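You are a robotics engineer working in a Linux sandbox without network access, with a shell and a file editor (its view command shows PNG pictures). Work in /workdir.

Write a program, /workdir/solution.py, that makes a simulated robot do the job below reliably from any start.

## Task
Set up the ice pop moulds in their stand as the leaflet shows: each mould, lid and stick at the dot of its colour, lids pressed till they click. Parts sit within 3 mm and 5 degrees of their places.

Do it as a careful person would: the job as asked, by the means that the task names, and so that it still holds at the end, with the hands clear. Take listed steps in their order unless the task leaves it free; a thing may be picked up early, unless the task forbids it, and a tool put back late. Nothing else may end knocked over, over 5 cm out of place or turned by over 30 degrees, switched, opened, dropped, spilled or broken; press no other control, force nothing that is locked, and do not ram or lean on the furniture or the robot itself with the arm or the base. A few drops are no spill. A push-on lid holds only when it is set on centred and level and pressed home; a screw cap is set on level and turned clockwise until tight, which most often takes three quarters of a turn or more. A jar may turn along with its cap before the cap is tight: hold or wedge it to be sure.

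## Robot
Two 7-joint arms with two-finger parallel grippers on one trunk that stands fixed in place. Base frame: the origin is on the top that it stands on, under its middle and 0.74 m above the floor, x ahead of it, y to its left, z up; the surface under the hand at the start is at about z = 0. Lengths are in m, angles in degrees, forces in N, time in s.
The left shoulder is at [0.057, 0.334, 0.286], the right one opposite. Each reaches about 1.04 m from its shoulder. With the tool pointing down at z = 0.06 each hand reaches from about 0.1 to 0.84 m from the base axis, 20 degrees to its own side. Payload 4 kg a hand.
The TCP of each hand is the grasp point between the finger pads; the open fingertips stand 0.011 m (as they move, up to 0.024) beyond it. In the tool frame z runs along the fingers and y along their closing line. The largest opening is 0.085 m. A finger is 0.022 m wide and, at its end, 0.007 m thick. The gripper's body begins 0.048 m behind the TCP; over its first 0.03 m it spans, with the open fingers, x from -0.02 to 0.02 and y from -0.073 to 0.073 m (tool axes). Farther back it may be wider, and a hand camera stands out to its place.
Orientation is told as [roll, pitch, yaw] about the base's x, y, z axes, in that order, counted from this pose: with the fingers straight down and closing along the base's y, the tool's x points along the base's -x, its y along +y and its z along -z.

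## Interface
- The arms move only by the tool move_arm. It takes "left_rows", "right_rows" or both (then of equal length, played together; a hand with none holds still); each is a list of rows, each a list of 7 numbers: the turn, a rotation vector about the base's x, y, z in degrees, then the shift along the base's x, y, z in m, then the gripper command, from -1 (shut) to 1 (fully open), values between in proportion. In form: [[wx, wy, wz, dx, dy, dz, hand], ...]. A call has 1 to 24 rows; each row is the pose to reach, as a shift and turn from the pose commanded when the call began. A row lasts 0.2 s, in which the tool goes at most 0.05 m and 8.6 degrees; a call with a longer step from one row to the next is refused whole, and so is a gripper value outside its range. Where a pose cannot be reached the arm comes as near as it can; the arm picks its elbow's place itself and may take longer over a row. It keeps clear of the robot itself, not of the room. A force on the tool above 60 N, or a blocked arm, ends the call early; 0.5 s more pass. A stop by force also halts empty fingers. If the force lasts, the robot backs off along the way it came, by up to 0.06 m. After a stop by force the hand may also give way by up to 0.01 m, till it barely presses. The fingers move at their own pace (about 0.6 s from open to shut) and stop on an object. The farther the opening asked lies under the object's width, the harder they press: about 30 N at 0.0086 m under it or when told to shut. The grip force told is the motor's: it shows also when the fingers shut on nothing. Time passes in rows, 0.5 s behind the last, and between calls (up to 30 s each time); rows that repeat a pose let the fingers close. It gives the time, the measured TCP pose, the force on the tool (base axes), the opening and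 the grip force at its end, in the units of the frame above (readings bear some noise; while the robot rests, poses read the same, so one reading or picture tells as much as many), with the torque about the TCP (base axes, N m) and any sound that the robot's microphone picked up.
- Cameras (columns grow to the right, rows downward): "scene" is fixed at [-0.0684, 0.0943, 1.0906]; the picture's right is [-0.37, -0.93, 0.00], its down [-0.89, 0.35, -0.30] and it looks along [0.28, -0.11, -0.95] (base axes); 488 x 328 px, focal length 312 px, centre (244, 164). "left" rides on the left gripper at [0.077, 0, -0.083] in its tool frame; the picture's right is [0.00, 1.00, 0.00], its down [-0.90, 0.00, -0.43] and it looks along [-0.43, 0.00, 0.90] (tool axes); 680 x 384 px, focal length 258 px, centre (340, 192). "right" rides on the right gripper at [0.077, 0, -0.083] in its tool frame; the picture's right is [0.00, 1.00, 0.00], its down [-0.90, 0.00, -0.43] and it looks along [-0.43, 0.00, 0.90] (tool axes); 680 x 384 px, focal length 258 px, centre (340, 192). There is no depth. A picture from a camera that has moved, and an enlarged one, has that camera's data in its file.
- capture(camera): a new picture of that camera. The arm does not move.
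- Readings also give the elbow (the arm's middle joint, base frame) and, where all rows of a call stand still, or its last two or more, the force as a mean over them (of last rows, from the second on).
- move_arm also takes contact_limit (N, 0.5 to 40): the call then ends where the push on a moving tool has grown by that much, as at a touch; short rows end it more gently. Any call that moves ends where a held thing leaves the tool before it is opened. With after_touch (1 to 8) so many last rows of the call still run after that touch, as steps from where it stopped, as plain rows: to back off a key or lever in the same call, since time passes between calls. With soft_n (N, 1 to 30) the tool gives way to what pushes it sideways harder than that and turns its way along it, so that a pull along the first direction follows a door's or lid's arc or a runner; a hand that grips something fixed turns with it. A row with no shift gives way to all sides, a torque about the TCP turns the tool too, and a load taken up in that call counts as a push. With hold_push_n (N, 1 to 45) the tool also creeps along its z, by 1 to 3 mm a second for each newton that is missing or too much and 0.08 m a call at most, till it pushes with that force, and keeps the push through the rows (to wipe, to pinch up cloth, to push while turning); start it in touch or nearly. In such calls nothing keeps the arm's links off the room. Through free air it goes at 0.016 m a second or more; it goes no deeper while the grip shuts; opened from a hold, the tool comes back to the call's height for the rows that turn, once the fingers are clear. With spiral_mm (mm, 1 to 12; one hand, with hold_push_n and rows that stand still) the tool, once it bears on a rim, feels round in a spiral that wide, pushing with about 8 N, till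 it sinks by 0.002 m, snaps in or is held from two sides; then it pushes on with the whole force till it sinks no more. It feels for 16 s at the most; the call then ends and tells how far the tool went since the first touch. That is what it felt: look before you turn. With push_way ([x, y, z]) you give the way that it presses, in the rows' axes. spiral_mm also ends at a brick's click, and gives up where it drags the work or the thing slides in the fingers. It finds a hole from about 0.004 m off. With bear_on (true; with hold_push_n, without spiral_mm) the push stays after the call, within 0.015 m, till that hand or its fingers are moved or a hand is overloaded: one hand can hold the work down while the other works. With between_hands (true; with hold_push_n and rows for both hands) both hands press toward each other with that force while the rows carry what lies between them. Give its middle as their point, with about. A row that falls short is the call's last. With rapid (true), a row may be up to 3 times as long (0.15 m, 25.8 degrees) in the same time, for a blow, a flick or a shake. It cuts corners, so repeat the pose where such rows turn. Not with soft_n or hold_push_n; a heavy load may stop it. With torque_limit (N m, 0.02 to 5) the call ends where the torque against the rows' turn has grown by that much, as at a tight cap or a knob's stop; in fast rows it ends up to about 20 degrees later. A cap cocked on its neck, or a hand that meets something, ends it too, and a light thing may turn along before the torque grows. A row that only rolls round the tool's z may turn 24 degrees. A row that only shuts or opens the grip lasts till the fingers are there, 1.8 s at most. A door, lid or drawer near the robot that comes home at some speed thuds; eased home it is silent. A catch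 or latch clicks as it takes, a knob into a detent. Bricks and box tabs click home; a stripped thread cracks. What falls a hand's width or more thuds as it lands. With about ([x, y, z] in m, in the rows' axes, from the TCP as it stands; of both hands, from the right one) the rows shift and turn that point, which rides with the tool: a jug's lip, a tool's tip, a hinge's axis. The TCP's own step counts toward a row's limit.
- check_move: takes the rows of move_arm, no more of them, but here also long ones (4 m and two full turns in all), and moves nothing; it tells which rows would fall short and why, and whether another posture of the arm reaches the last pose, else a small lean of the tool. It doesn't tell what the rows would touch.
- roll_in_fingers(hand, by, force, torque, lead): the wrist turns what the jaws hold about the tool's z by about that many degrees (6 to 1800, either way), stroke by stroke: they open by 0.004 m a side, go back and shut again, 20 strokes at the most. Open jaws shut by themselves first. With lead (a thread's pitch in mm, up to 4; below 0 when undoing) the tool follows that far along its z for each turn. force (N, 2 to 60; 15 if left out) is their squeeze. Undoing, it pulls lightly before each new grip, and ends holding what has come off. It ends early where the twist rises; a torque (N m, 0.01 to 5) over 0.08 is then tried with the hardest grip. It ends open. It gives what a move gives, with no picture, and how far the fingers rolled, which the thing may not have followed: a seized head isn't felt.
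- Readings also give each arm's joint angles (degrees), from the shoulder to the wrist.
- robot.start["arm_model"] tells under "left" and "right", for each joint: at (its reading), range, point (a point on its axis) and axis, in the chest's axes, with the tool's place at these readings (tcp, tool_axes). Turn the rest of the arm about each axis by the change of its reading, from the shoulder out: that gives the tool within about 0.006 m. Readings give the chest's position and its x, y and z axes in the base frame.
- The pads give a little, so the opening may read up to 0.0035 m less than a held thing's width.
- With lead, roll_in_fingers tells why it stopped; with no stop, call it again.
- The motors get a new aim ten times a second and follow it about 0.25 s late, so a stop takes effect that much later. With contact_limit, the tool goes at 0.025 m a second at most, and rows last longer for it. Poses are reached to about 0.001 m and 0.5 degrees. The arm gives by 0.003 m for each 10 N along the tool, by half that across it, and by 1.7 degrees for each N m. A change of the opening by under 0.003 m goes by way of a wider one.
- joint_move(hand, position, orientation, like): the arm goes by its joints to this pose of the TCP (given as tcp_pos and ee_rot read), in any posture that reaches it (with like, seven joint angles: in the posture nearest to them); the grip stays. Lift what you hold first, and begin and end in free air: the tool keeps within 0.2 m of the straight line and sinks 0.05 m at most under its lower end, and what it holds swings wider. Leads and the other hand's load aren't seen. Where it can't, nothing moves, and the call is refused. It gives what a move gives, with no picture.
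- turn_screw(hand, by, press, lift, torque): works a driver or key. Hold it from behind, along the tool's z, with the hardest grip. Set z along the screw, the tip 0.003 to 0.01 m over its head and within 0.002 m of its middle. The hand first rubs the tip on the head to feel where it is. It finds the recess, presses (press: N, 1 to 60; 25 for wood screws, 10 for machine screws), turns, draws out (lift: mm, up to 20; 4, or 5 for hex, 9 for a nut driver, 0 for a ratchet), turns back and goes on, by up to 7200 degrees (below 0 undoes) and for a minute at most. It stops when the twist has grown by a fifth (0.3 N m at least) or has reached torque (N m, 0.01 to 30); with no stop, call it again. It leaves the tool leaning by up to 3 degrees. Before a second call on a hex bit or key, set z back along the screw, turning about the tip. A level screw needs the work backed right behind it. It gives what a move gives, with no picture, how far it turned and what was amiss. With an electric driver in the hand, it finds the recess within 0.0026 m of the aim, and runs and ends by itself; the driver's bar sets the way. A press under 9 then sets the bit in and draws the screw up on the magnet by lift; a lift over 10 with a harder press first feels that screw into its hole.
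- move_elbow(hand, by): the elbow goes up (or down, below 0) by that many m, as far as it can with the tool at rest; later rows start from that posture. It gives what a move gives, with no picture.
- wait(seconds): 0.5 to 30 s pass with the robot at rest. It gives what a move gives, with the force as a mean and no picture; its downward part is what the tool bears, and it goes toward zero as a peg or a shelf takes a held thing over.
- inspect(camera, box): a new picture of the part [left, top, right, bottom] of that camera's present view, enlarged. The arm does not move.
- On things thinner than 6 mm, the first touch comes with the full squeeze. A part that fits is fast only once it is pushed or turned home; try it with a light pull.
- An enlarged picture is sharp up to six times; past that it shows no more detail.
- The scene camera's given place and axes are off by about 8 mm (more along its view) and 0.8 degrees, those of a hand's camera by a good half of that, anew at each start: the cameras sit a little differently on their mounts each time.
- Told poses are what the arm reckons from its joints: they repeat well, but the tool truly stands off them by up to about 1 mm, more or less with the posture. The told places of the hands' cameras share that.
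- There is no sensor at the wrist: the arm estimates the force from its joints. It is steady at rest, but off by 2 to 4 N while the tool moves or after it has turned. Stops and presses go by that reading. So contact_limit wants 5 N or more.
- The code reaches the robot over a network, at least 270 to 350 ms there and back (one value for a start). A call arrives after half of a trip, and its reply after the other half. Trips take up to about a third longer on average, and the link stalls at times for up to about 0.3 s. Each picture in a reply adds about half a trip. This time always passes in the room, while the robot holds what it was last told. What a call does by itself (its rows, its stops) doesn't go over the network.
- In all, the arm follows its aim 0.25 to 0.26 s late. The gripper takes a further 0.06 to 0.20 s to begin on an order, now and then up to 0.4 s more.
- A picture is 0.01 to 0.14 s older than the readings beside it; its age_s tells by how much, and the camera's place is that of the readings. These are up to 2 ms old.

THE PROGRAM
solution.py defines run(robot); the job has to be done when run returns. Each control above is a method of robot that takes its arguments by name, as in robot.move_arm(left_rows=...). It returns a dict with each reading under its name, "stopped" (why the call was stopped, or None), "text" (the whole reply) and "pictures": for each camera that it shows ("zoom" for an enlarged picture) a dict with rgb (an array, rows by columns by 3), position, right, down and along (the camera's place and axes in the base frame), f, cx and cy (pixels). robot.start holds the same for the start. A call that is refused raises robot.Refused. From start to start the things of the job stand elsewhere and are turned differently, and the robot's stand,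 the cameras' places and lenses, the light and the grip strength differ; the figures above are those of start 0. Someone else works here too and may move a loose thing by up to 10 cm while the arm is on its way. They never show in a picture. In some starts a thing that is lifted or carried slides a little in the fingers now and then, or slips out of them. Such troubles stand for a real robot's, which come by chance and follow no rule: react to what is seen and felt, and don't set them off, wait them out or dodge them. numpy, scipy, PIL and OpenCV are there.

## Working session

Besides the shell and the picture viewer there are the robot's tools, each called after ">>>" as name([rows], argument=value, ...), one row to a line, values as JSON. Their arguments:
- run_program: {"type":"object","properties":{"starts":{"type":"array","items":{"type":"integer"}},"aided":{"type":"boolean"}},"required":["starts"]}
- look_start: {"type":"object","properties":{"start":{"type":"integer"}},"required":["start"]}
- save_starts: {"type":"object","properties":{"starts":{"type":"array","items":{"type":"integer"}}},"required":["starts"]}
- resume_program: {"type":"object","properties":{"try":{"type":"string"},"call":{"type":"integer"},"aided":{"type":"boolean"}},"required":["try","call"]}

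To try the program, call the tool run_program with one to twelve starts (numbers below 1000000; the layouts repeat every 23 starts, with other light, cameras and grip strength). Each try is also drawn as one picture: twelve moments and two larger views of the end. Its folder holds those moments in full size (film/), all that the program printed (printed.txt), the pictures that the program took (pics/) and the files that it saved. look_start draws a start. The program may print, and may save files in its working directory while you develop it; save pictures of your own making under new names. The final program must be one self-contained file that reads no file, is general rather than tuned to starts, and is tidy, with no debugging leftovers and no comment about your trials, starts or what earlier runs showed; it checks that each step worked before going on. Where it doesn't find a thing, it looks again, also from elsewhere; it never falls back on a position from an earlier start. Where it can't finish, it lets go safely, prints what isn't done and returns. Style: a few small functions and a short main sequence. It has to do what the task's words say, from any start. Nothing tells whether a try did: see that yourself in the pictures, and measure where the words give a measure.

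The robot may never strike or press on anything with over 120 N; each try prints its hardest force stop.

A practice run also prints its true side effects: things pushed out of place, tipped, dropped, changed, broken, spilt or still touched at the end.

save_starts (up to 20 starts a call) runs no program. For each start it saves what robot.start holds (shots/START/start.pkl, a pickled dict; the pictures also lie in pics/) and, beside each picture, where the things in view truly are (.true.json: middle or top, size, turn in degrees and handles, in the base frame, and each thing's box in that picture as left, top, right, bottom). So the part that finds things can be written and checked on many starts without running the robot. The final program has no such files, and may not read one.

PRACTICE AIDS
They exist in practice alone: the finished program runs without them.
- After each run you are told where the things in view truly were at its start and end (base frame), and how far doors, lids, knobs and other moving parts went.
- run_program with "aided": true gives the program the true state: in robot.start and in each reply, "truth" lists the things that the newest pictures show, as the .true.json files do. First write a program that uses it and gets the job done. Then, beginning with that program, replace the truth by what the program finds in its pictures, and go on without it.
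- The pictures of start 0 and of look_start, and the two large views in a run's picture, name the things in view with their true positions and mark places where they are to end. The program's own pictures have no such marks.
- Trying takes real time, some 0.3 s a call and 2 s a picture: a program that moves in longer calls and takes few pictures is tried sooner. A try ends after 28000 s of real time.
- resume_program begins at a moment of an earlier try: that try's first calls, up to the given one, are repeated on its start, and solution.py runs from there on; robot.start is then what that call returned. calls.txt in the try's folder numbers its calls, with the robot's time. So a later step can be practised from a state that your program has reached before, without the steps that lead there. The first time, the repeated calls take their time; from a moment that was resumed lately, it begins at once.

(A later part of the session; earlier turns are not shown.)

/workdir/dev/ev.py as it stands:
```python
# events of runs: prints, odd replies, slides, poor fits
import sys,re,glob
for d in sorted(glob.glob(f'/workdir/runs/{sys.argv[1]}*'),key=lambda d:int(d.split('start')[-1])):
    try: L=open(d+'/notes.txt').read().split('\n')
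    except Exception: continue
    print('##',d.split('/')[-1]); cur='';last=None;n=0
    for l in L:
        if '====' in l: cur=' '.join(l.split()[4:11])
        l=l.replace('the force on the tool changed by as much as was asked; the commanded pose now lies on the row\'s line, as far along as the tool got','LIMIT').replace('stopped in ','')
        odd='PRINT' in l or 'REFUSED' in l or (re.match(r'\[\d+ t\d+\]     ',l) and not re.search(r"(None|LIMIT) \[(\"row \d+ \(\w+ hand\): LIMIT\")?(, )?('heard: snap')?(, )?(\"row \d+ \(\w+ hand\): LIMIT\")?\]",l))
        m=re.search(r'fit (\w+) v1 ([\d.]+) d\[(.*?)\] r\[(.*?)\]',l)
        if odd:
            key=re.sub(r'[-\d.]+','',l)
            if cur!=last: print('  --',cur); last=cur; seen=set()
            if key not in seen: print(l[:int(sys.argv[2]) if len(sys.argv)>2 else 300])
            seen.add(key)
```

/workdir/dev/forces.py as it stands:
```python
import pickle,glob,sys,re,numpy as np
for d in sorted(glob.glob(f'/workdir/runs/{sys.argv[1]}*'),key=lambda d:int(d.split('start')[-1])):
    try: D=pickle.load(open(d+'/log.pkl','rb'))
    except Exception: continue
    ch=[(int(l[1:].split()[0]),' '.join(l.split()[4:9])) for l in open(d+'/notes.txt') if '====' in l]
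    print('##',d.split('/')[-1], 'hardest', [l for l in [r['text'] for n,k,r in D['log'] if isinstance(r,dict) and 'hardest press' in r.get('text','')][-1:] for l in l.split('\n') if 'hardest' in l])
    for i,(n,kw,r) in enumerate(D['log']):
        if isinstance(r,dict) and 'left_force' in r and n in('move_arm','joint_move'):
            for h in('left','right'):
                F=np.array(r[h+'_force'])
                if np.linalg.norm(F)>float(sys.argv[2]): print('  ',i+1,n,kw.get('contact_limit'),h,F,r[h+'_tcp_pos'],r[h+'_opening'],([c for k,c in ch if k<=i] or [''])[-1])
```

>>> run_program(starts=[212,213,214,215,216,217,218,219,220,221,222,223], aided=false)

```text
start 212: the program ran to its end; ended at 819 s after 462 calls; force stops 0; side effects: none; picture: runs/023_start212/film.png
truly, at the start (base frame, m): mould stand middle [0.195, -0.043, 0.043], turned 107.0 degrees; slotted plate middle [0.372, 0.039, 0.005], turned -84.0 degrees; red mould middle [0.234, 0.173, 0.042], turned -158.0 degrees; red stick middle [0.427, -0.391, 0.06], turned -88.0 degrees; orange mould middle [0.104, 0.195, 0.042], turned -149.0 degrees; orange stick middle [0.425, -0.317, 0.06], turned -88.0 degrees; yellow mould middle [0.456, 0.24, 0.042], turned 162.0 degrees; yellow stick middle [0.429, -0.425, 0.06], turned -88.0 degrees; green mould middle [0.194, 0.26, 0.042], turned 116.0 degrees; green stick middle [0.422, -0.243, 0.06], turned -88.0 degrees; blue mould middle [0.302, 0.261, 0.042], turned 160.0 degrees; blue stick middle [0.426, -0.354, 0.06], turned -88.0 degrees; purple mould middle [0.255, 0.362, 0.042], turned -53.0 degrees; purple stick middle [0.423, -0.28, 0.06], turned -88.0 degrees; red lid middle [0.125, -0.259, 0.011],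 turned 97.0 degrees; orange lid middle [0.27, -0.441, 0.011], turned -86.0 degrees
truly, at the end (base frame, m): mould stand middle [0.195, -0.043, 0.043], turned 107.0 degrees; slotted plate middle [0.191, -0.045, 0.079], turned -73.0 degrees; red mould middle [0.226, -0.154, 0.053], turned -72.0 degrees; red stick middle [0.226, -0.155, 0.092], turned -72.0 degrees; orange mould middle [0.213, -0.11, 0.053], turned -72.0 degrees; orange stick middle [0.213, -0.11, 0.092], turned -72.0 degrees; yellow mould middle [0.198, -0.067, 0.053], turned 107.0 degrees; yellow stick middle [0.198, -0.067, 0.092], turned -73.0 degrees; green mould middle [0.184, -0.023, 0.053], turned 108.0 degrees; green stick middle [0.184, -0.023, 0.092], turned -72.0 degrees; blue mould middle [0.171, 0.021, 0.053], turned 108.0 degrees; blue stick middle [0.171, 0.021, 0.092], turned -72.0 degrees; purple mould middle [0.156, 0.064, 0.053], turned -72.0 degrees; purple stick middle [0.156, 0.064, 0.092], turned -72.0 degrees; red lid middle [0.226, -0.154, 0.1], turned 108.0 degrees; orange lid middle [0.213, -0.11, 0.1], turned -73.0 degrees
All parts are in place.
t 819 real 1207 cpu 57 calls 462

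start 213: the program ran to its end; ended at 963 s after 488 calls; force stops 0; side effects: none; picture: runs/023_start213/film.png
truly, at the start (base frame, m): mould stand middle [0.28, -0.122, 0.043], turned -89.0 degrees; slotted plate middle [0.38, -0.128, 0.005], turned -89.0 degrees; red mould middle [0.409, 0.162, 0.042], turned 69.0 degrees; red stick middle [0.426, -0.491, 0.06], turned -88.0 degrees; orange mould middle [0.186, 0.041, 0.042], turned 179.0 degrees; orange stick middle [0.424, -0.417, 0.06], turned -88.0 degrees; yellow mould middle [0.362, 0.26, 0.042], turned 110.0 degrees; yellow stick middle [0.427, -0.526, 0.06], turned -88.0 degrees; green mould middle [0.247, 0.137, 0.042], turned 169.0 degrees; green stick middle [0.422, -0.343, 0.06], turned -88.0 degrees; blue mould middle [0.412, 0.08, 0.042], turned -77.0 degrees; blue stick middle [0.425, -0.454, 0.06], turned -88.0 degrees; purple mould middle [0.177, 0.261, 0.042], turned 18.0 degrees; purple stick middle [0.423, -0.38, 0.06], turned -88.0 degrees; red lid middle [0.207, -0.387, 0.011], turned 26.0 degrees; orange lid middle [0.238, -0.49, 0.011], turned 154.0 degrees
truly, at the end (base frame, m): mould stand middle [0.28, -0.122, 0.043], turned -89.0 degrees; slotted plate middle [0.284, -0.123, 0.079], turned -89.0 degrees; red mould middle [0.284, -0.008, 0.053], turned 91.0 degrees; red stick middle [0.284, -0.008, 0.092], turned -90.0 degrees; orange mould middle [0.284, -0.054, 0.053], turned 91.0 degrees; orange stick middle [0.285, -0.055, 0.092], turned -90.0 degrees; yellow mould middle [0.284, -0.099, 0.053], turned 90.0 degrees; yellow stick middle [0.285, -0.1, 0.092], turned -90.0 degrees; green mould middle [0.285, -0.146, 0.053], turned 91.0 degrees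; green stick middle [0.285, -0.147, 0.092], turned -90.0 degrees; blue mould middle [0.285, -0.192, 0.053], turned -90.0 degrees; blue stick middle [0.286, -0.192, 0.092], turned -91.0 degrees; purple mould middle [0.285, -0.238, 0.053], turned 91.0 degrees; purple stick middle [0.285, -0.239, 0.092], turned -90.0 degrees; red lid middle [0.284, -0.008, 0.1], turned 91.0 degrees; orange lid middle [0.284, -0.054, 0.1], turned -89.0 degrees
red lid: it is not where it was
All parts are in place.
t 962 real 1282 cpu 60 calls 488

start 214: the program ran to its end; ended at 834 s after 469 calls; force stops 0; side effects: none; picture: runs/023_start214/film.png
truly, at the start (base frame, m): mould stand middle [0.272, -0.206, 0.043], turned -93.0 degrees; slotted plate middle [0.395, -0.147, 0.005], turned -91.0 degrees; red mould middle [0.3, 0.009, 0.042], turned 15.0 degrees; red stick middle [0.522, -0.514, 0.06], turned -62.0 degrees; orange mould middle [0.082, -0.076, 0.042], turned -141.0 degrees; orange stick middle [0.487, -0.449, 0.06], turned -62.0 degrees; yellow mould middle [0.273, 0.206, 0.042], turned -18.0 degrees; yellow stick middle [0.538, -0.544, 0.06], turned -62.0 degrees; green mould middle [0.228, 0.127, 0.042], turned -36.0 degrees; green stick middle [0.451, -0.384, 0.06], turned -62.0 degrees; blue mould middle [0.303, 0.093, 0.042], turned 174.0 degrees; blue stick middle [0.504, -0.481, 0.06], turned -62.0 degrees; purple mould middle [0.158, 0.062, 0.042], turned -82.0 degrees; purple stick middle [0.469, -0.416, 0.06], turned -62.0 degrees; red lid middle [0.244, -0.473, 0.011], turned -95.0 degrees; orange lid middle [0.275, -0.567, 0.011], turned 23.0 degrees
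truly, at the end (base frame, m): mould stand middle [0.272, -0.206, 0.043], turned -93.0 degrees; slotted plate middle [0.276, -0.205, 0.079], turned -93.0 degrees; red mould middle [0.281, -0.091, 0.053], turned 87.0 degrees; red stick middle [0.282, -0.09, 0.092], turned -93.0 degrees; orange mould middle [0.28, -0.137, 0.053], turned -93.0 degrees; orange stick middle [0.28, -0.136, 0.092], turned -93.0 degrees; yellow mould middle [0.277, -0.183, 0.053], turned -93.0 degrees; yellow stick middle [0.277, -0.183, 0.092], turned -93.0 degrees; green mould middle [0.275, -0.229, 0.053], turned -93.0 degrees; green stick middle [0.275, -0.228, 0.092], turned -93.0 degrees; blue mould middle [0.273, -0.275, 0.053], turned 87.0 degrees; blue stick middle [0.274, -0.275, 0.092], turned -92.0 degrees; purple mould middle [0.27, -0.321, 0.053], turned -93.0 degrees; purple stick middle [0.271, -0.321, 0.092], turned -93.0 degrees; red lid middle [0.281, -0.091, 0.1], turned -93.0 degrees; orange lid middle [0.28, -0.137, 0.1], turned 87.0 degrees
All parts are in place.
t 834 real 1261 cpu 59 calls 469

start 215: the program ran to its end; ended at 963 s after 507 calls; force stops 0; side effects: none; picture: runs/023_start215/film.png
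truly, at the start (base frame, m): mould stand middle [0.259, -0.129, 0.043], turned -80.0 degrees; slotted plate middle [0.399, -0.108, 0.005], turned -84.0 degrees; red mould middle [0.391, 0.105, 0.042], turned 111.0 degrees; red stick middle [0.435, -0.499, 0.06], turned -91.0 degrees; orange mould middle [0.117, 0.014, 0.042], turned -11.0 degrees; orange stick middle [0.436, -0.425, 0.06], turned -91.0 degrees; yellow mould middle [0.215, 0.307, 0.042], turned 171.0 degrees; yellow stick middle [0.434, -0.533, 0.06], turned -91.0 degrees; green mould middle [0.228, 0.121, 0.042], turned -93.0 degrees; green stick middle [0.436, -0.351, 0.06], turned -91.0 degrees; blue mould middle [0.303, 0.182, 0.042], turned -69.0 degrees; blue stick middle [0.435, -0.462, 0.06], turned -91.0 degrees; purple mould middle [0.212, 0.214, 0.042], turned -166.0 degrees; purple stick middle [0.436, -0.388, 0.06], turned -91.0 degrees; red lid middle [0.218, -0.394, 0.011], turned -62.0 degrees; orange lid middle [0.336, -0.505, 0.011], turned -163.0 degrees
truly, at the end (base frame, m): mould stand middle [0.259, -0.129, 0.043], turned -80.0 degrees; slotted plate middle [0.262, -0.128, 0.079], turned -80.0 degrees; red mould middle [0.242, -0.015, 0.053], turned 100.0 degrees; orange mould middle [0.249, -0.059, 0.053], turned -80.0 degrees; orange stick middle [0.25, -0.059, 0.092], turned -81.0 degrees; yellow mould middle [0.259, -0.105, 0.053], turned -81.0 degrees; yellow stick middle [0.259, -0.105, 0.092], turned -81.0 degrees; green mould middle [0.266, -0.151, 0.053], turned -80.0 degrees; green stick middle [0.266, -0.151, 0.092], turned -80.0 degrees; blue mould middle [0.274, -0.195, 0.053], turned 101.0 degrees; blue stick middle [0.274, -0.196, 0.092], turned -79.0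 degrees; purple mould middle [0.282, -0.241, 0.053], turned -79.0 degrees; purple stick middle [0.282, -0.241, 0.092], turned -80.0 degrees; red lid middle [0.242, -0.015, 0.1], turned -81.0 degrees; orange lid middle [0.249, -0.059, 0.1], turned -80.0 degrees; yellow lid middle [0.259, -0.105, 0.1], turned -81.0 degrees
All parts are in place.
t 963 real 1329 cpu 67 calls 507

start 216: the program ran to its end; ended at 991 s after 535 calls; force stops 0; side effects: none; picture: runs/023_start216/film.png
truly, at the start (base frame, m): mould stand middle [0.261, -0.08, 0.043], turned -90.0 degrees; slotted plate middle [0.402, -0.083, 0.005], turned -91.0 degrees; red mould middle [0.263, 0.157, 0.042], turned 141.0 degrees; red stick middle [0.446, -0.448, 0.06], turned -84.0 degrees; orange mould middle [0.12, 0.053, 0.042], turned -39.0 degrees; orange stick middle [0.438, -0.375, 0.06], turned -84.0 degrees; yellow mould middle [0.276, 0.356, 0.042], turned -113.0 degrees; yellow stick middle [0.45, -0.482, 0.06], turned -84.0 degrees; green mould middle [0.146, 0.182, 0.042], turned 49.0 degrees; green stick middle [0.429, -0.301, 0.06], turned -84.0 degrees; blue mould middle [0.387, 0.276, 0.042], turned -115.0 degrees; blue stick middle [0.442, -0.411, 0.06], turned -84.0 degrees; purple stick middle [0.433, -0.338, 0.06], turned -84.0 degrees; red lid middle [0.236, -0.379, 0.011], turned 42.0 degrees; orange lid middle [0.261, -0.302, 0.011], turned -55.0 degrees; yellow lid middle [0.026, -0.204, 0.011], turned 67.0 degrees
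truly, at the end (base frame, m): mould stand middle [0.261, -0.08, 0.043], turned -90.0 degrees; slotted plate middle [0.265, -0.079, 0.079], turned -90.0 degrees; red mould middle [0.265, 0.036, 0.053], turned 89.0 degrees; red stick middle [0.265, 0.035, 0.092], turned -90.0 degrees; orange mould middle [0.266, -0.011, 0.053], turned -90.0 degrees; orange stick middle [0.266, -0.011, 0.092], turned -90.0 degrees; yellow mould middle [0.265, -0.056, 0.053], turned 90.0 degrees; yellow stick middle [0.265, -0.056, 0.092], turned -90.0 degrees; green mould middle [0.265, -0.102, 0.053], turned 90.0 degrees; green stick middle [0.265, -0.102, 0.092], turned -90.0 degrees; blue mould middle [0.264, -0.148, 0.053], turned -90.0 degrees; blue stick middle [0.264, -0.148, 0.092], turned -90.0 degrees; purple mould middle [0.264, -0.194, 0.053], turned -90.0 degrees; purple stick middle [0.264, -0.194, 0.092], turned -90.0 degrees; red lid middle [0.265, 0.036, 0.1], turned 90.0 degrees; orange lid middle [0.266, -0.011, 0.1], turned -90.0 degrees
red stick: it is not between the fingers
All parts are in place.
t 991 real 1399 cpu 82 calls 535

start 217: the program ran to its end; ended at 918 s after 499 calls; force stops 0; side effects: none; picture: runs/023_start217/film.png
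truly, at the start (base frame, m): mould stand middle [0.149, -0.087, 0.043], turned 74.0 degrees; slotted plate middle [0.348, -0.127, 0.005], turned -102.0 degrees; red mould middle [0.38, 0.077, 0.042], turned -74.0 degrees; red stick middle [0.442, -0.492, 0.06], turned -104.0 degrees; orange mould middle [0.303, 0.076, 0.042], turned -92.0 degrees; orange stick middle [0.461, -0.421, 0.06], turned -104.0 degrees; yellow mould middle [0.318, 0.259, 0.042], turned -140.0 degrees; yellow stick middle [0.434, -0.526, 0.06], turned -104.0 degrees; green mould middle [0.112, 0.189, 0.042], turned -9.0 degrees; green stick middle [0.479, -0.349, 0.06], turned -104.0 degrees; blue mould middle [0.259, 0.151, 0.042], turned -62.0 degrees; blue stick middle [0.452, -0.456, 0.06], turned -104.0 degrees; purple mould middle [0.197, 0.277, 0.042], turned -129.0 degrees; purple stick middle [0.47, -0.385, 0.06], turned -104.0 degrees; red lid middle [0.181, -0.408, 0.011], turned -165.0 degrees; orange lid middle [0.416, -0.589, 0.011], turned 73.0 degrees
truly, at the end (base frame, m): mould stand middle [0.149, -0.087, 0.043], turned 74.0 degrees; slotted plate middle [0.146, -0.087, 0.079], turned -106.0 degrees; red mould middle [0.115, -0.197, 0.053], turned 74.0 degrees; red stick middle [0.116, -0.196, 0.092], turned 74.0 degrees; orange mould middle [0.128, -0.153, 0.053], turned -106.0 degrees; orange stick middle [0.127, -0.154, 0.092], turned -107.0 degrees; yellow mould middle [0.14, -0.109, 0.053], turned 74.0 degrees; yellow stick middle [0.14, -0.11, 0.092], turned -105.0 degrees; green mould middle [0.152, -0.064, 0.053], turned 74.0 degrees; green stick middle [0.152, -0.064, 0.092], turned -105.0 degrees; blue mould middle [0.164, -0.02, 0.053], turned -105.0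 degrees; blue stick middle [0.165, -0.02, 0.092], turned -106.0 degrees; purple mould middle [0.176, 0.024, 0.053], turned -106.0 degrees; purple stick middle [0.177, 0.024, 0.092], turned -106.0 degrees; red lid middle [0.115, -0.197, 0.1], turned -106.0 degrees; orange lid middle [0.128, -0.153, 0.1], turned -106.0 degrees
purple lid: its place doesn't show clearly
All parts are in place.
t 918 real 1349 cpu 68 calls 499

start 218: the program ran to its end; ended at 910 s after 504 calls; force stops 0; side effects: none; picture: runs/023_start218/film.png
truly, at the start (base frame, m): mould stand middle [0.266, -0.081, 0.043], turned -98.0 degrees; slotted plate middle [0.401, -0.082, 0.005], turned -90.0 degrees; red mould middle [0.353, 0.131, 0.042], turned 98.0 degrees; red stick middle [0.424, -0.426, 0.06], turned -89.0 degrees; orange mould middle [0.145, 0.027, 0.042], turned 90.0 degrees; orange stick middle [0.422, -0.352, 0.06], turned -89.0 degrees; yellow mould middle [0.382, 0.316, 0.042], turned -57.0 degrees; yellow stick middle [0.425, -0.46, 0.06], turned -89.0 degrees; green mould middle [0.231, 0.22, 0.042], turned 68.0 degrees; green stick middle [0.421, -0.278, 0.06], turned -89.0 degrees; blue mould middle [0.359, 0.231, 0.042], turned -80.0 degrees; blue stick middle [0.423, -0.389, 0.06], turned -89.0 degrees; purple stick middle [0.421, -0.315, 0.06], turned -89.0 degrees; red lid middle [0.243, -0.459, 0.011], turned -22.0 degrees; yellow lid middle [0.136, -0.24, 0.011], turned 135.0 degrees; green lid middle [0.224, -0.325, 0.011], turned 84.0 degrees
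truly, at the end (base frame, m): mould stand middle [0.266, -0.081, 0.043], turned -98.0 degrees; slotted plate middle [0.27, -0.081, 0.079], turned -98.0 degrees; red mould middle [0.286, 0.032, 0.053], turned 82.0 degrees; red stick middle [0.286, 0.032, 0.092], turned -99.0 degrees; orange mould middle [0.279, -0.013, 0.053], turned 82.0 degrees; orange stick middle [0.28, -0.013, 0.092], turned -98.0 degrees; yellow mould middle [0.273, -0.058, 0.053], turned -99.0 degrees; yellow stick middle [0.273, -0.058, 0.092], turned -99.0 degrees; green mould middle [0.267, -0.103, 0.053], turned 82.0 degrees; green stick middle [0.267, -0.103, 0.092], turned -99.0 degrees; blue mould middle [0.259, -0.149, 0.053], turned -98.0 degrees; blue stick middle [0.26, -0.149, 0.092], turned -98.0 degrees; purple mould middle [0.254, -0.195, 0.053], turned -98.0 degrees; purple stick middle [0.253, -0.195, 0.092], turned -98.0 degrees; red lid middle [0.286, 0.032, 0.1], turned 82.0 degrees; orange lid middle [0.279, -0.013, 0.1], turned -98.0 degrees
red lid: it is not where it was
All parts are in place.
t 910 real 1325 cpu 67 calls 504

start 219: the program ran to its end; ended at 906 s after 491 calls; force stops 0; side effects: none; picture: runs/023_start219/film.png
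truly, at the start (base frame, m): mould stand middle [0.208, -0.03, 0.043], turned 103.0 degrees; slotted plate middle [0.359, -0.022, 0.005], turned 85.0 degrees; red mould middle [0.336, 0.226, 0.042], turned 70.0 degrees; red stick middle [0.507, -0.348, 0.06], turned -89.0 degrees; orange mould middle [0.147, 0.194, 0.042], turned -53.0 degrees; orange stick middle [0.506, -0.274, 0.06], turned -89.0 degrees; yellow mould middle [0.301, 0.294, 0.042], turned 7.0 degrees; yellow stick middle [0.507, -0.383, 0.06], turned -89.0 degrees; green stick middle [0.505, -0.2, 0.06], turned -89.0 degrees; blue mould middle [0.399, 0.208, 0.042], turned -6.0 degrees; blue stick middle [0.506, -0.311, 0.06], turned -89.0 degrees; purple mould middle [0.238, 0.417, 0.042], turned -52.0 degrees; purple stick middle [0.505, -0.237, 0.06], turned -89.0 degrees; red lid middle [0.245, -0.343, 0.011], turned 90.0 degrees; orange lid middle [0.378, -0.387, 0.011], turned -163.0 degrees; yellow lid middle [0.169, -0.274, 0.011], turned 144.0 degrees
truly, at the end (base frame, m): mould stand middle [0.208, -0.03, 0.043], turned 103.0 degrees; slotted plate middle [0.205, -0.031, 0.079], turned 103.0 degrees; red mould middle [0.23, -0.143, 0.053], turned 103.0 degrees; orange mould middle [0.22, -0.098, 0.053], turned 103.0 degrees; yellow mould middle [0.21, -0.053, 0.053], turned 103.0 degrees; green mould middle [0.199, -0.01, 0.053], turned -77.0 degrees; blue mould middle [0.189, 0.036, 0.053], turned -77.0 degrees; blue stick middle [0.188, 0.036, 0.092], turned -77.0 degrees; purple mould middle [0.179, 0.08, 0.053], turned -77.0 degrees; purple stick middle [0.179, 0.08, 0.092], turned -77.0 degrees; red lid middle [0.23, -0.143, 0.1], turned 103.0 degrees; orange lid middle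 [0.22, -0.098, 0.1], turned -77.0 degrees; yellow lid middle [0.21, -0.053, 0.1], turned 103.0 degrees; blue lid middle [0.189, 0.036, 0.1], turned 103.0 degrees; purple lid middle [0.179, 0.08, 0.1], turned -77.0 degrees
blue lid: it is not where it was
All parts are in place.
t 905 real 1347 cpu 76 calls 491

start 220: the program ran to its end; ended at 969 s after 499 calls; force stops 0; side effects: none; picture: runs/023_start220/film.png
truly, at the start (base frame, m): mould stand middle [0.237, 0.065, 0.043], turned -92.0 degrees; slotted plate middle [0.389, 0.088, 0.005], turned -96.0 degrees; red mould middle [0.354, 0.307, 0.042], turned 50.0 degrees; red stick middle [0.427, -0.323, 0.06], turned -95.0 degrees; orange mould middle [0.204, 0.28, 0.042], turned -108.0 degrees; orange stick middle [0.433, -0.249, 0.06], turned -95.0 degrees; yellow mould middle [0.291, 0.507, 0.042], turned -9.0 degrees; yellow stick middle [0.424, -0.357, 0.06], turned -95.0 degrees; green mould middle [0.171, 0.4, 0.042], turned -98.0 degrees; green stick middle [0.438, -0.175, 0.06], turned -95.0 degrees; blue mould middle [0.381, 0.415, 0.042], turned 68.0 degrees; blue stick middle [0.43, -0.286, 0.06], turned -95.0 degrees; purple mould middle [0.229, 0.466, 0.042], turned -96.0 degrees; purple stick middle [0.435, -0.212, 0.06], turned -95.0 degrees; red lid middle [0.238, -0.219, 0.011], turned 91.0 degrees; orange lid middle [0.266, -0.287, 0.011], turned 123.0 degrees
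truly, at the end (base frame, m): mould stand middle [0.237, 0.065, 0.043], turned -92.0 degrees; slotted plate middle [0.241, 0.064, 0.079], turned -92.0 degrees; red mould middle [0.244, 0.179, 0.053], turned -92.0 degrees; red stick middle [0.245, 0.179, 0.092], turned -93.0 degrees; orange mould middle [0.243, 0.133, 0.053], turned -92.0 degrees; orange stick middle [0.244, 0.134, 0.092], turned -92.0 degrees; yellow mould middle [0.241, 0.087, 0.053], turned -92.0 degrees; yellow stick middle [0.241, 0.088, 0.092], turned -92.0 degrees; green mould middle [0.24, 0.041, 0.053], turned 88.0 degrees; green stick middle [0.24, 0.041, 0.092], turned -92.0 degrees; blue mould middle [0.238, -0.005, 0.053], turned -92.0 degrees; blue stick middle [0.238, -0.004, 0.092], turned -92.0 degrees; purple mould middle [0.237, -0.051, 0.053], turned 87.0 degrees; purple stick middle [0.238, -0.051, 0.092], turned -93.0 degrees; red lid middle [0.244, 0.179, 0.1], turned 88.0 degrees; orange lid middle [0.243, 0.133, 0.1], turned -92.0 degrees
red lid: it is not where it was
All parts are in place.
t 969 real 1383 cpu 73 calls 499

start 221: the program ran to its end; ended at 865 s after 486 calls; force stops 0; side effects: none; picture: runs/023_start221/film.png
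truly, at the start (base frame, m): mould stand middle [0.284, -0.02, 0.043], turned -86.0 degrees; slotted plate middle [0.404, -0.046, 0.005], turned -89.0 degrees; red mould middle [0.373, 0.195, 0.042], turned -80.0 degrees; red stick middle [0.436, -0.424, 0.06], turned -98.0 degrees; orange mould middle [0.112, 0.126, 0.042], turned 116.0 degrees; orange stick middle [0.446, -0.35, 0.06], turned -98.0 degrees; yellow mould middle [0.348, 0.36, 0.042], turned -63.0 degrees; yellow stick middle [0.431, -0.458, 0.06], turned -98.0 degrees; green mould middle [0.231, 0.214, 0.042], turned -22.0 degrees; green stick middle [0.456, -0.277, 0.06], turned -98.0 degrees; blue mould middle [0.292, 0.274, 0.042], turned 166.0 degrees; blue stick middle [0.441, -0.387, 0.06], turned -98.0 degrees; purple mould middle [0.14, 0.268, 0.042], turned -172.0 degrees; purple stick middle [0.451, -0.314, 0.06], turned -98.0 degrees; red lid middle [0.16, -0.212, 0.011], turned 166.0 degrees; orange lid middle [0.186, -0.448, 0.011], turned 147.0 degrees
truly, at the end (base frame, m): mould stand middle [0.284, -0.02, 0.043], turned -86.0 degrees; slotted plate middle [0.288, -0.02, 0.079], turned -86.0 degrees; red mould middle [0.28, 0.095, 0.053], turned -87.0 degrees; red stick middle [0.28, 0.096, 0.092], turned -87.0 degrees; orange mould middle [0.283, 0.049, 0.053], turned 94.0 degrees; orange stick middle [0.284, 0.049, 0.092], turned -86.0 degrees; yellow mould middle [0.286, 0.002, 0.053], turned -86.0 degrees; yellow stick middle [0.287, 0.003, 0.092], turned -87.0 degrees; green mould middle [0.289, -0.043, 0.053], turned -86.0 degrees; green stick middle [0.289, -0.043, 0.092], turned -87.0 degrees; blue mould middle [0.291, -0.088, 0.053], turned 94.0 degrees; blue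 stick middle [0.291, -0.088, 0.092], turned -86.0 degrees; purple mould middle [0.295, -0.134, 0.053], turned -86.0 degrees; purple stick middle [0.296, -0.135, 0.092], turned -85.0 degrees; red lid middle [0.28, 0.095, 0.1], turned 93.0 degrees; orange lid middle [0.283, 0.049, 0.1], turned 94.0 degrees
All parts are in place.
t 865 real 1227 cpu 59 calls 486

start 222: the program ran to its end; ended at 913 s after 485 calls; force stops 0; side effects: none; picture: runs/023_start222/film.png
truly, at the start (base frame, m): mould stand middle [0.424, -0.205, 0.043], turned -161.0 degrees; slotted plate middle [0.453, 0.006, 0.005], turned 0.0 degrees; red mould middle [0.222, -0.014, 0.042], turned -106.0 degrees; red stick middle [0.779, 0.031, 0.06], turned -34.0 degrees; orange mould middle [0.194, -0.212, 0.042], turned 166.0 degrees; orange stick middle [0.718, 0.072, 0.06], turned -34.0 degrees; yellow mould middle [0.116, -0.115, 0.042], turned -109.0 degrees; yellow stick middle [0.807, 0.011, 0.06], turned -34.0 degrees; green mould middle [0.2, -0.118, 0.042], turned -38.0 degrees; green stick middle [0.657, 0.114, 0.06], turned -34.0 degrees; blue mould middle [0.234, 0.042, 0.042], turned 92.0 degrees; blue stick middle [0.748, 0.052, 0.06], turned -34.0 degrees; purple mould middle [0.047, -0.231, 0.042], turned -88.0 degrees; purple stick middle [0.687, 0.093, 0.06], turned -34.0 degrees; red lid middle [0.746, -0.194, 0.011], turned -69.0 degrees; orange lid middle [0.864, -0.104, 0.011], turned 171.0 degrees
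truly, at the end (base frame, m): mould stand middle [0.424, -0.205, 0.043], turned -161.0 degrees; slotted plate middle [0.426, -0.209, 0.079], turned 19.0 degrees; red mould middle [0.535, -0.173, 0.053], turned -161.0 degrees; red stick middle [0.535, -0.173, 0.092], turned -161.0 degrees; orange mould middle [0.491, -0.188, 0.053], turned -160.0 degrees; orange stick middle [0.491, -0.188, 0.092], turned 20.0 degrees; yellow mould middle [0.448, -0.203, 0.053], turned -161.0 degrees; yellow stick middle [0.448, -0.203, 0.092], turned -161.0 degrees; green mould middle [0.403, -0.216, 0.053], turned -161.0 degrees; green stick middle [0.403, -0.217, 0.092], turned -161.0 degrees; blue mould middle [0.36, -0.232, 0.053], turned 19.0 degrees; blue stick middle [0.36, -0.232, 0.092], turned -161.0 degrees; purple mould middle [0.317, -0.248, 0.053], turned -161.0 degrees; purple stick middle [0.317, -0.248, 0.092], turned -161.0 degrees; red lid middle [0.535, -0.173, 0.1], turned -161.0 degrees; orange lid middle [0.491, -0.188, 0.1], turned 20.0 degrees
All parts are in place.
t 913 real 1305 cpu 69 calls 485

start 223: the program ran to its end; ended at 983 s after 503 calls; force stops 0; side effects: none; picture: runs/023_start223/film.png
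truly, at the start (base frame, m): mould stand middle [0.263, -0.08, 0.043], turned 89.0 degrees; slotted plate middle [0.404, -0.104, 0.005], turned -88.0 degrees; red mould middle [0.417, 0.149, 0.042], turned 88.0 degrees; red stick middle [0.419, -0.481, 0.06], turned -97.0 degrees; orange mould middle [0.103, 0.169, 0.042], turned -68.0 degrees; orange stick middle [0.428, -0.408, 0.06], turned -97.0 degrees; yellow mould middle [0.242, 0.336, 0.042], turned 10.0 degrees; yellow stick middle [0.415, -0.515, 0.06], turned -97.0 degrees; green mould middle [0.197, 0.185, 0.042], turned -5.0 degrees; green stick middle [0.437, -0.334, 0.06], turned -97.0 degrees; blue mould middle [0.289, 0.157, 0.042], turned 177.0 degrees; blue stick middle [0.423, -0.445, 0.06], turned -97.0 degrees; purple mould middle [0.137, 0.251, 0.042], turned 61.0 degrees; purple stick middle [0.432, -0.371, 0.06], turned -97.0 degrees; red lid middle [0.038, -0.244, 0.011], turned -64.0 degrees; orange lid middle [0.349, -0.446, 0.011], turned 146.0 degrees
truly, at the end (base frame, m): mould stand middle [0.263, -0.08, 0.043], turned 89.0 degrees; slotted plate middle [0.259, -0.079, 0.079], turned -91.0 degrees; red mould middle [0.257, -0.194, 0.053], turned 89.0 degrees; red stick middle [0.258, -0.194, 0.092], turned -90.0 degrees; orange mould middle [0.259, -0.148, 0.053], turned 89.0 degrees; yellow mould middle [0.259, -0.103, 0.053], turned 89.0 degrees; green mould middle [0.259, -0.056, 0.053], turned 90.0 degrees; blue mould middle [0.26, -0.011, 0.053], turned 90.0 degrees; blue stick middle [0.26, -0.011, 0.092], turned -90.0 degrees; purple mould middle [0.26, 0.036, 0.053], turned 89.0 degrees; purple stick middle [0.26, 0.037, 0.092], turned -90.0 degrees; red lid middle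 [0.257, -0.194, 0.1], turned -91.0 degrees; orange lid middle [0.259, -0.148, 0.1], turned -90.0 degrees; yellow lid middle [0.259, -0.103, 0.1], turned -90.0 degrees; green lid middle [0.259, -0.056, 0.1], turned -90.0 degrees; blue lid middle [0.26, -0.011, 0.1], turned -90.0 degrees
red lid: there is no clear way for the left hand
All parts are in place.
t 983 real 1371 cpu 76 calls 503
```

```bash
cd /workdir/dev && python3 ev.py 023 160 | head -80; python3 forces.py 023 12.5 | grep -vE ", 0\.[3-7][0-9]*\] 0" | head -40
```

```text
## 023_start212
  -- purple stick right w6 o20 lean0 cost1.0
[462 t819] PRINT All parts are in place.
## 023_start213
  -- red lid right w14 o28 lean24 cost2.4
[198 t409] PRINT red lid: it is not where it was
  -- purple stick right w6 o20 lean0 cost0.0
[488 t962] PRINT All parts are in place.
## 023_start214
  -- purple stick right w6 o20 lean0 cost0.6
[469 t834] PRINT All parts are in place.
## 023_start215
  -- purple stick right w6 o20 lean0 cost0.1
[507 t963] PRINT All parts are in place.
## 023_start216
  -- red stick right w6 o20 lean0 cost0.4
[346 t622]     right None None ['heard: thud, thud'] [0.4424, -0.1771, 0.2483] F [0.1, 1.7, 1.3] w 0.0
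[347 t623]     right None stopped (right hand): the held thing left the tool; the commanded pose is now the measured one [] [0.4425, -0.1776, 0.2483] F [-0.3, 3
[347 t623] PRINT red stick: it is not between the fingers
  -- purple stick right w6 o20 lean0 cost0.1
[535 t991] PRINT All parts are in place.
## 023_start217
  -- purple lid right w14 o28 lean12 cost1.3
[327 t589] PRINT purple lid: its place doesn't show clearly
  -- purple stick right w6 o20 lean0 cost0.9
[499 t918] PRINT All parts are in place.
## 023_start218
  -- red lid right w24 o38 lean12 cost1.9
[202 t391] PRINT red lid: it is not where it was
  -- purple stick right w6 o20 lean0 cost0.1
[504 t910] PRINT All parts are in place.
## 023_start219
  -- blue lid right w14 o28 lean24 cost1.9
[301 t542] PRINT blue lid: it is not where it was
  -- purple stick right w6 o20 lean0 cost0.9
[491 t905] PRINT All parts are in place.
## 023_start220
  -- red lid left w14 o28 lean24 cost1.6
[205 t428] PRINT red lid: it is not where it was
  -- purple stick right w6 o20 lean0 cost0.2
[499 t969] PRINT All parts are in place.
## 023_start221
  -- purple stick right w6 o20 lean0 cost0.1
[486 t865] PRINT All parts are in place.
## 023_start222
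  -- red stick right w6 o20 lean35 cost3.4
[363 t663] REFUSED joint_move it found no way there; nothing moved
  -- purple stick left w6 o20 lean0 cost1.4
[485 t913] PRINT All parts are in place.
## 023_start223
  -- red lid left w24 o38 lean24 cost6.1
[208 t441] PRINT red lid: there is no clear way for the left hand
  -- purple stick right w6 o20 lean0 cost0.2
[503 t983] PRINT All parts are in place.
## 023_start212 hardest []
## 023_start213 hardest []
## 023_start214 hardest []
## 023_start215 hardest []
## 023_start216 hardest []
## 023_start217 hardest []
## 023_start218 hardest []
## 023_start219 hardest []
## 023_start220 hardest []
## 023_start221 hardest []
## 023_start222 hardest []
## 023_start223 hardest []
```

```bash
cd /workdir && cat src/f_hand.py src/h_scene.py
```

```text
# ---------------------------------------------------------------- moving a hand

class Trouble(Exception):
    """A step did not work out; things have to be looked at and planned anew."""


class Refusal(Trouble):
    """The robot would not make a move."""


def spaced(poses, speed):
    """Poses one row apart along a path, with a soft start and stop."""
    steps = [step_of(inv(a) @ b) for a, b in zip(poses, poses[1:])]
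    efforts = [max(np.linalg.norm(s[:3]) / 0.046, np.linalg.norm(s[3:]) / (8 * DEG), 1e-6) / speed for s in steps]
    marks = np.r_[0, np.cumsum(efforts)]
    count = int(np.ceil(marks[-1] + 1.2)) if marks[-1] > 0.4 else 1
    paces = np.minimum(1, 0.4 + 0.6 * np.minimum(np.arange(count), np.arange(count)[::-1]))
    result = []
    for mark in marks[-1] * np.cumsum(paces) / paces.sum():
        i = min(np.searchsorted(marks, mark, "right") - 1, len(steps) - 1)
        result.append(poses[i] @ nudge(steps[i] * (mark - marks[i]) / efforts[i]))
    return result


class Hand:
    """One arm with its gripper and camera.

    `load` is the part that it holds, `held` that part's pose in the tool frame, `trail` the postures of its last route.
    """

    def __init__(self, robot, name):
        self.robot, self.name, self.side = robot, name, SIDE[name]
        self.correction, self.balance = np.eye(4), np.ones(3)
        self.grip, self.load, self.held, self.clicked, self.trail = 1.0, None, None, False, []
        self.lens = View(robot.start["pictures"][name])
        self.note(robot.start)

    def note(self, reply):
        self.pose = shift(*reply[self.name + "_tcp_pos"])
        self.pose[:3, :3] = Rotation.from_euler("xyz", reply[self.name + "_ee_rot"], degrees=True).as_matrix()
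        self.pose = self.pose @ DOWN
        self.joints = np.array(reply[self.name + "_joint angles"])
        self.opening = reply[self.name + "_opening"]
        self.clicked |= any(line.startswith("heard") and ("snap" in line or "click" in line)
                            for line in reply["text"].splitlines())

    def call(self, control, **arguments):
        try:
            return getattr(self.robot, control)(**arguments)
        except self.robot.Refused as refusal:
            raise Refusal(f"the robot refuses: {refusal}") from refusal

    def order(self, control, **arguments):
        """Calls a control that moves the arm; tells whether the arm got to the end unhindered."""
        reply = self.call(control, **arguments)
        self.note(reply)
        if "left the tool" in (reply["stopped"] or ""):
            raise Trouble("it slipped out of the fingers")
        return not reply["stopped"] and "out of reach" not in reply["text"]

    def rows(self, start, poses):
        turns = [Rotation.from_matrix(p[:3, :3] @ start[:3, :3].T).as_rotvec(degrees=True) for p in poses]
        return {self.name + "_rows": [[*map(float, np.r_[w, p[:3, 3] - start[:3, 3]]), self.grip]
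                                      for w, p in zip(turns, poses)]}

    def follow(self, path, speed=1.0, **options):
        """Goes through the poses of `path`; tells whether it got to the end unhindered."""
        poses = [self.pose] + spaced([self.pose, *path], speed)
        for first in range(0, len(poses) - 1, 20):
            if not self.order("move_arm", **self.rows(poses[first], poses[first + 1:first + 21]), **options):
                return False
        self.pose = path[-1]
        return True

    def go(self, path, **options):
        if not self.follow(path, **options):
            raise Trouble(f"the {self.name} hand was held up")

    def rise(self, height):
        self.follow([raised(self.pose, height)])

    def swing(self, joints):
        """Takes up a posture by moving the joints or, if the robot won't, by leading the tool the same way."""
        pose = forward(self.side, joints)[0] @ DOWN
        angles = Rotation.from_matrix(pose[:3, :3]).as_euler("xyz", degrees=True)
        try:
            if not self.order("joint_move", hand=self.name, position=pose[:3, 3].tolist(),
                              orientation=angles.tolist(), like=joints.tolist()):
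                raise Trouble(f"the {self.name} hand was held up")
        except Refusal:
            self.go([forward(self.side, step)[0] for step in joint_steps(self.joints, joints)], speed=0.6)

    def set_opening(self, width):
        self.grip = float(np.clip(2 * width / FULL_OPENING - 1, -1, 1))
        self.follow([self.pose])

    def release(self, opening):
        """Opens the fingers and draws them back."""
        self.set_opening(opening)
        self.load = None
        self.follow([self.pose @ shift(z=-0.05)], speed=0.6)

    def body(self):
        return fingers(round(self.opening / MM)), self.pose

    def skin(self):
        """Points all over the hand and its load, in the tool frame."""
        load = [apply(self.held, self.load.shape.skin)] if self.load else []
        return np.vstack([self.body()[0].skin, HAND_BACK.skin, *load])

    def box_around(self, points):
        self.lens.camera = self.pose @ MOUNT @ self.correction
        pixels, size = self.lens.project(points), np.array(self.lens.rgb.shape[1::-1])
        low, high = np.clip([pixels.min(0) - 14, pixels.max(0) + 14], 0, size)
        extent = size * np.clip(((high - low) / size).max(), 0.22, 1)
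        corner = np.clip((low + high - extent) / 2, 0, size - extent)
        return [int(value) for value in np.r_[corner, corner + extent]]

    def look(self, points=None):
        """A new view, enlarged to the given points if there are any."""
        if points is None:
            view = View(self.call("capture", camera=self.name)["pictures"][self.name])
        else:
            view = View(self.call("inspect", camera=self.name, box=self.box_around(points))["pictures"]["zoom"])
        self.pose = view.tool
        view.camera, view.screens = view.told @ self.correction, [self.body()]
        view.classify(self.balance)
        return view


# ---------------------------------------------------------------- what stands where

KINDS = {"plate": Kind(PLATE, 1.7, {0: 58}, 4.5, {0: 58}, [("y", 0, 0)], depth=12, play=0.8, doubt=2),
         "mould": Kind(MOULD, 74, {0: 50, 90: 29}, 78, {0: 50, 90: 29}, [("y", 0, 0)], depth=72, play=0.8, doubt=8),
         "lid": Kind(LID, 11.2, {90: 14, 0: 24}, 8, {0: 50, 90: 29},
                     [("y", 0, 0), ("x", 38, 0), ("y", 38, 0), ("y", 122, 122)], depth=6, play=0.6, doubt=10),
         "stick": Kind(STICK, 89, {90: 6.4, 0: 14}, 95, {90: 6.4, 0: 14}, [], depth=74, play=1.2, doubt=1)}
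SEAT_HEIGHTS = {"plate": 0.074, "mould": 0.011, "lid": 0.089, "stick": 0.037}
STATIONS = [[(0.36, 0.33, 90), (0.36, 0.2, 180), (0.36, 0.05, -90), (0.38, -0.1, 90)],
            [(0.28, 0.12, 130), (0.55, 0.05, -110), (0.58, 0.3, 180), (0.32, 0.42, -110)]]
VANTAGES = [shift(-0.03, 0.13, -0.2), shift(-0.08, 0, -0.18), shift(-0.03, -0.13, -0.2), shift(0.09, 0, -0.19)]


class Part(Thing):
    """A thing to be fitted onto its `support`; `home` is its place in the stand's frame."""

    def __init__(self, name, paint, support):
        self.kind = KINDS[name.split()[-1]]
        super().__init__(name, self.kind.shape, [paint])
        self.support, self.seated, self.origin = support, False, None
        self.home = shift(0, POST_Y * MM, SEAT_HEIGHTS[name.split()[-1]])


class Scene:
    """The two hands, the things on the table and where each was last seen."""

    def __init__(self, robot):
        self.hands = [Hand(robot, name) for name in SIDE]
        self.leaflet = Thing("leaflet", LEAFLET, [LIGHT, GREY], EASEL)
        self.stand = Thing("stand", STAND, [DARK, GREY])
        self.block = Thing("block", BLOCK, [WOOD])
        self.plate = Part("plate", LIGHT, self.stand)
        self.stages, supports = [[self.plate]], [self.plate] * 6
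        for kind in ("mould", "lid", "stick"):
            supports = [Part(f"{colour} {kind}", paint, supports[paint]) for paint, colour in enumerate(COLOURS)]
            self.stages.append(supports)
        self.parts = sum(self.stages, [])
        self.things = [self.leaflet, self.plate, self.stand, self.block] + self.parts[1:]
        self.outline, self.slots, self.mishaps = np.array([[1.0, 0.0, -2.0]]), None, 0

    def bodies(self, *without):
        return COLUMNS + [(t.bulk, t.pose) for t in self.things if t.pose is not None and t not in without]

    def seated(self):
        return [part for part in self.parts if part.seated]

    def missing(self):
        return [thing for thing in self.things if thing.pose is None]

    def rack(self):
        """The stand with all that is seated in it, as one thing."""
        shape = joined([(STAND, np.eye(4))] + [(part.shape, part.home) for part in self.seated()])
        return Thing("rack", shape, self.stand.paints + [part.paints[0] for part in self.seated()])

    def place(self, thing, pose):
        """Notes a thing's new pose; what is seated goes with the stand."""
        thing.pose = pose
        for part in self.seated():
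            part.pose = self.stand.pose @ part.home

    def other(self, hand):
        return self.hands[hand is self.hands[0]]

    def spaces(self, *without):
        """The room that each hand has while the other one is parked."""
        return [Space(hand, self.bodies(*without), PARKED, self.outline) for hand in self.hands]

    def travel(self, hand, goal):
        """Brings a hand to a tool pose: straight up over the loose things, across by the joints, straight down."""
        distance, angle = gap(hand.pose, goal)
        if distance > 0.03 or angle > 8:
            space = Space(hand, self.bodies(), self.other(hand).joints, self.outline)
            rise = space.free_rise(hand.pose, CRUISE)
            if rise > 5 * MM:
                hand.rise(rise)
            hand.trail = space.route(goal)
            for joints in hand.trail[1:]:
                hand.swing(joints)
        distance, angle = gap(hand.pose, goal)
        if distance > 3 * MM or angle > 1:
            hand.go([goal])

    def park(self, hand):
        pose = forward(hand.side, PARKED)[0]
        if gap(hand.pose, pose)[0] > 0.03:
            self.travel(hand, pose)

    def visit(self, hand, tools, points=None):
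        """Views from those of the tool poses that the hand can get to."""
        self.park(self.other(hand))
        views = []
        for tool in tools:
            with contextlib.suppress(Trouble):
                self.travel(hand, tool)
                views.append(hand.look(points))
        return views

    def stations(self, hand, places):
        """Tool poses high above the table, for wide views."""
        tools = [upright_tool(x, y * hand.side, 0.38, yaw * hand.side) for x, y, yaw in places]
        return [tool for tool in tools if overhang(self.outline, tool[:3, 3]) < -0.07]

    def locate(self, thing, views):
        """The pose of a thing that stands upright on the table, or of a stick in its block; None if not found."""
        screens = self.bodies(thing)
        if thing.shape is STICK:
            beds = [] if self.block.pose is None else [self.block.pose @ bed for bed in STICK_BEDS]
            return best_match(thing, beds, views, screens, 0.5)
        if thing is not self.stand:
            return best_match(thing, likely_poses(thing, views, screens, self.outline), views, screens)
        rack, screens = self.rack(), self.bodies(thing, *self.seated())
        guesses = [guess @ twist for guess in likely_poses(rack, views, screens, self.outline)
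                   for twist in (np.eye(4), HALF_TURN)]
        if thing.pose is not None:
            guesses = [levelled(thing.pose, 0), *(guess for guess in guesses if gap(guess, thing.pose)[1] < 90)]
        return best_match(rack, guesses, views, screens)

    def namesakes(self, part):
        """The bodies that show a part's paint without being that part."""
        things = [t for t in self.things if t is not part and t.pose is not None]
        bodies = [(t.shape, t.pose) for t in things if t is self.leaflet or t.paints == part.paints]
        if part is not self.plate:
            bodies.append((DOT, self.stand.pose @ shift(*part.home[:2, 3])))
        return bodies + COLUMNS

    def examine(self, part, guess):
        """Looks closely at where a part may be, from several sides; returns its pose, however it lies, or None."""
        centre, reach = apply(guess, part.shape.middle), part.shape.radius + 0.02
        options = []
        for space, yaw in itertools.product(self.spaces(), range(0, 360, 45)):
            tools = [upright_tool(*centre, yaw) @ vantage for vantage in VANTAGES]
            costs = np.minimum([space.view_cost(tool) for tool in tools], 6)
            options.append((costs.sum(), space.hand, list(itertools.compress(tools, costs < 6))))
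        _, hand, tools = min(options, key=lambda option: option[0] + (option[1].pose[2, 3] > 0.5))
        hand.set_opening(FULL_OPENING)
        views = self.visit(hand, tools, centre + reach * np.vstack([np.eye(3), -np.eye(3)]))
        return any_pose(part, guess, views, self.bodies(part), self.namesakes(part)) if len(views) > 1 else None

    def in_doubt(self, thing, views):
        """Whether the views show a thing's place well, but not the thing in it; the stand is always in doubt."""
        screens = self.bodies(thing, *self.seated()) if thing is self.stand else self.bodies(thing)
        in_sight = thing.paint_seen(thing.pose, views, screens)[1] > 150
        return in_sight and (thing is self.stand or best_match(thing, [thing.pose], views, screens, 1.0) is None)

    def review(self, views):
        """Checks the loose things against new views: finds moved furniture anew and forgets moved parts."""
        for thing in self.things:
            if thing in self.parts:
                if thing.pose is not None and not thing.seated and self.in_doubt(thing, views):
                    thing.pose = None
            elif thing.pose is None or self.in_doubt(thing, views):
                pose = self.locate(thing, views)
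                if pose is not None:
                    self.place(thing, pose)

    def learn_slots(self, views):
        """Gives each part the slot that has the dot of its colour, if the views show the dots."""
        if self.slots is None and self.stand.pose is not None:
            self.slots = read_dots(self.stand.pose, views, self.bodies(self.stand))
            for part in self.parts[1:] * (self.slots is not None):
                part.home[0, 3] = SLOT_X[self.slots[part.paints[0]]] * MM

    def find(self, part, views):
        """The pose of a part that may have been moved or dropped; None if it isn't found."""
        upright = self.locate(part, views)
        if part.shape is STICK and upright is not None:
            return upright
        places = stray_paint(part, views, self.namesakes(part), self.outline)
        for guess in [upright] * (upright is not None) + [shift(*place - part.shape.middle) for place in places]:
            pose = self.examine(part, guess)
            if pose is not None:
                return pose
        return None

    def search(self):
        """Looks the table over, from more and more places till everything is found."""
        views, first = [], min(self.hands, key=lambda hand: hand.pose[2, 3])
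        for places, hand in itertools.product(STATIONS, (first, self.other(first))):
            views += self.visit(hand, self.stations(hand, places))
            if not views:
                continue
            self.review(views)
            self.learn_slots(views)
            for part in self.parts:
                if part.pose is None and self.slots is not None:
                    part.pose = self.find(part, views)
            if not self.missing():
                return

    def first_tour(self, hand):
        """A hand's views of the table and of its own pads, by which it learns how its camera sits and sees."""
        tools, fits = self.stations(hand, STATIONS[0]), []
        views = self.visit(hand, tools)
        for tool in reversed(tools):
            self.travel(hand, tool)
            close_up = hand.look(apply(hand.pose, pads(hand.opening + 0.02).points))
            close_up.screens = []
            fits.append((*fit_pads(close_up, hand.opening), close_up))
            if fits[-1][1] > 0.75:
                break
        hand.correction, _, close_up = max(fits, key=lambda entry: entry[1])
        hand.balance = colour_balance(views)
        for view in views:
            view.camera = view.told @ hand.correction
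            view.classify(hand.balance)
        return views, (pads(hand.opening), close_up.tool, close_up)

    def first_survey(self):
        """Tours the table with both hands, calibrates their cameras and finds the things."""
        for hand in self.hands:
            hand.rise(0.4 - hand.pose[2, 3])
            hand.set_opening(0.05)
        for hand in sorted(self.hands, key=lambda h: -h.side * h.pose[1, 3]):
            hand.swing(PARKED)
        tours, close_ups = zip(*[self.first_tour(hand) for hand in self.hands])
        views = tours[0] + tours[1]
        self.outline = table_outline(views)
        for thing in (self.leaflet, self.plate, self.stand):
            thing.pose = self.locate(thing, views)
        gauges = [(t.shape, t.pose) for t in (self.plate, self.stand) if t.pose is not None]
        for hand, own, close_up in zip(self.hands, tours, close_ups):
            hand.correction = calibrate(hand.correction, [close_up], gauges, own)
            for view in own:
                view.camera = view.told @ hand.correction
        for thing in self.missing():
            thing.pose = self.locate(thing, views)
        self.learn_slots(views)
        if self.slots is None or any(thing not in self.parts for thing in self.missing()):
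            self.search()
        if self.slots is None:
            raise Trouble("the stand and its dots are not found")
```

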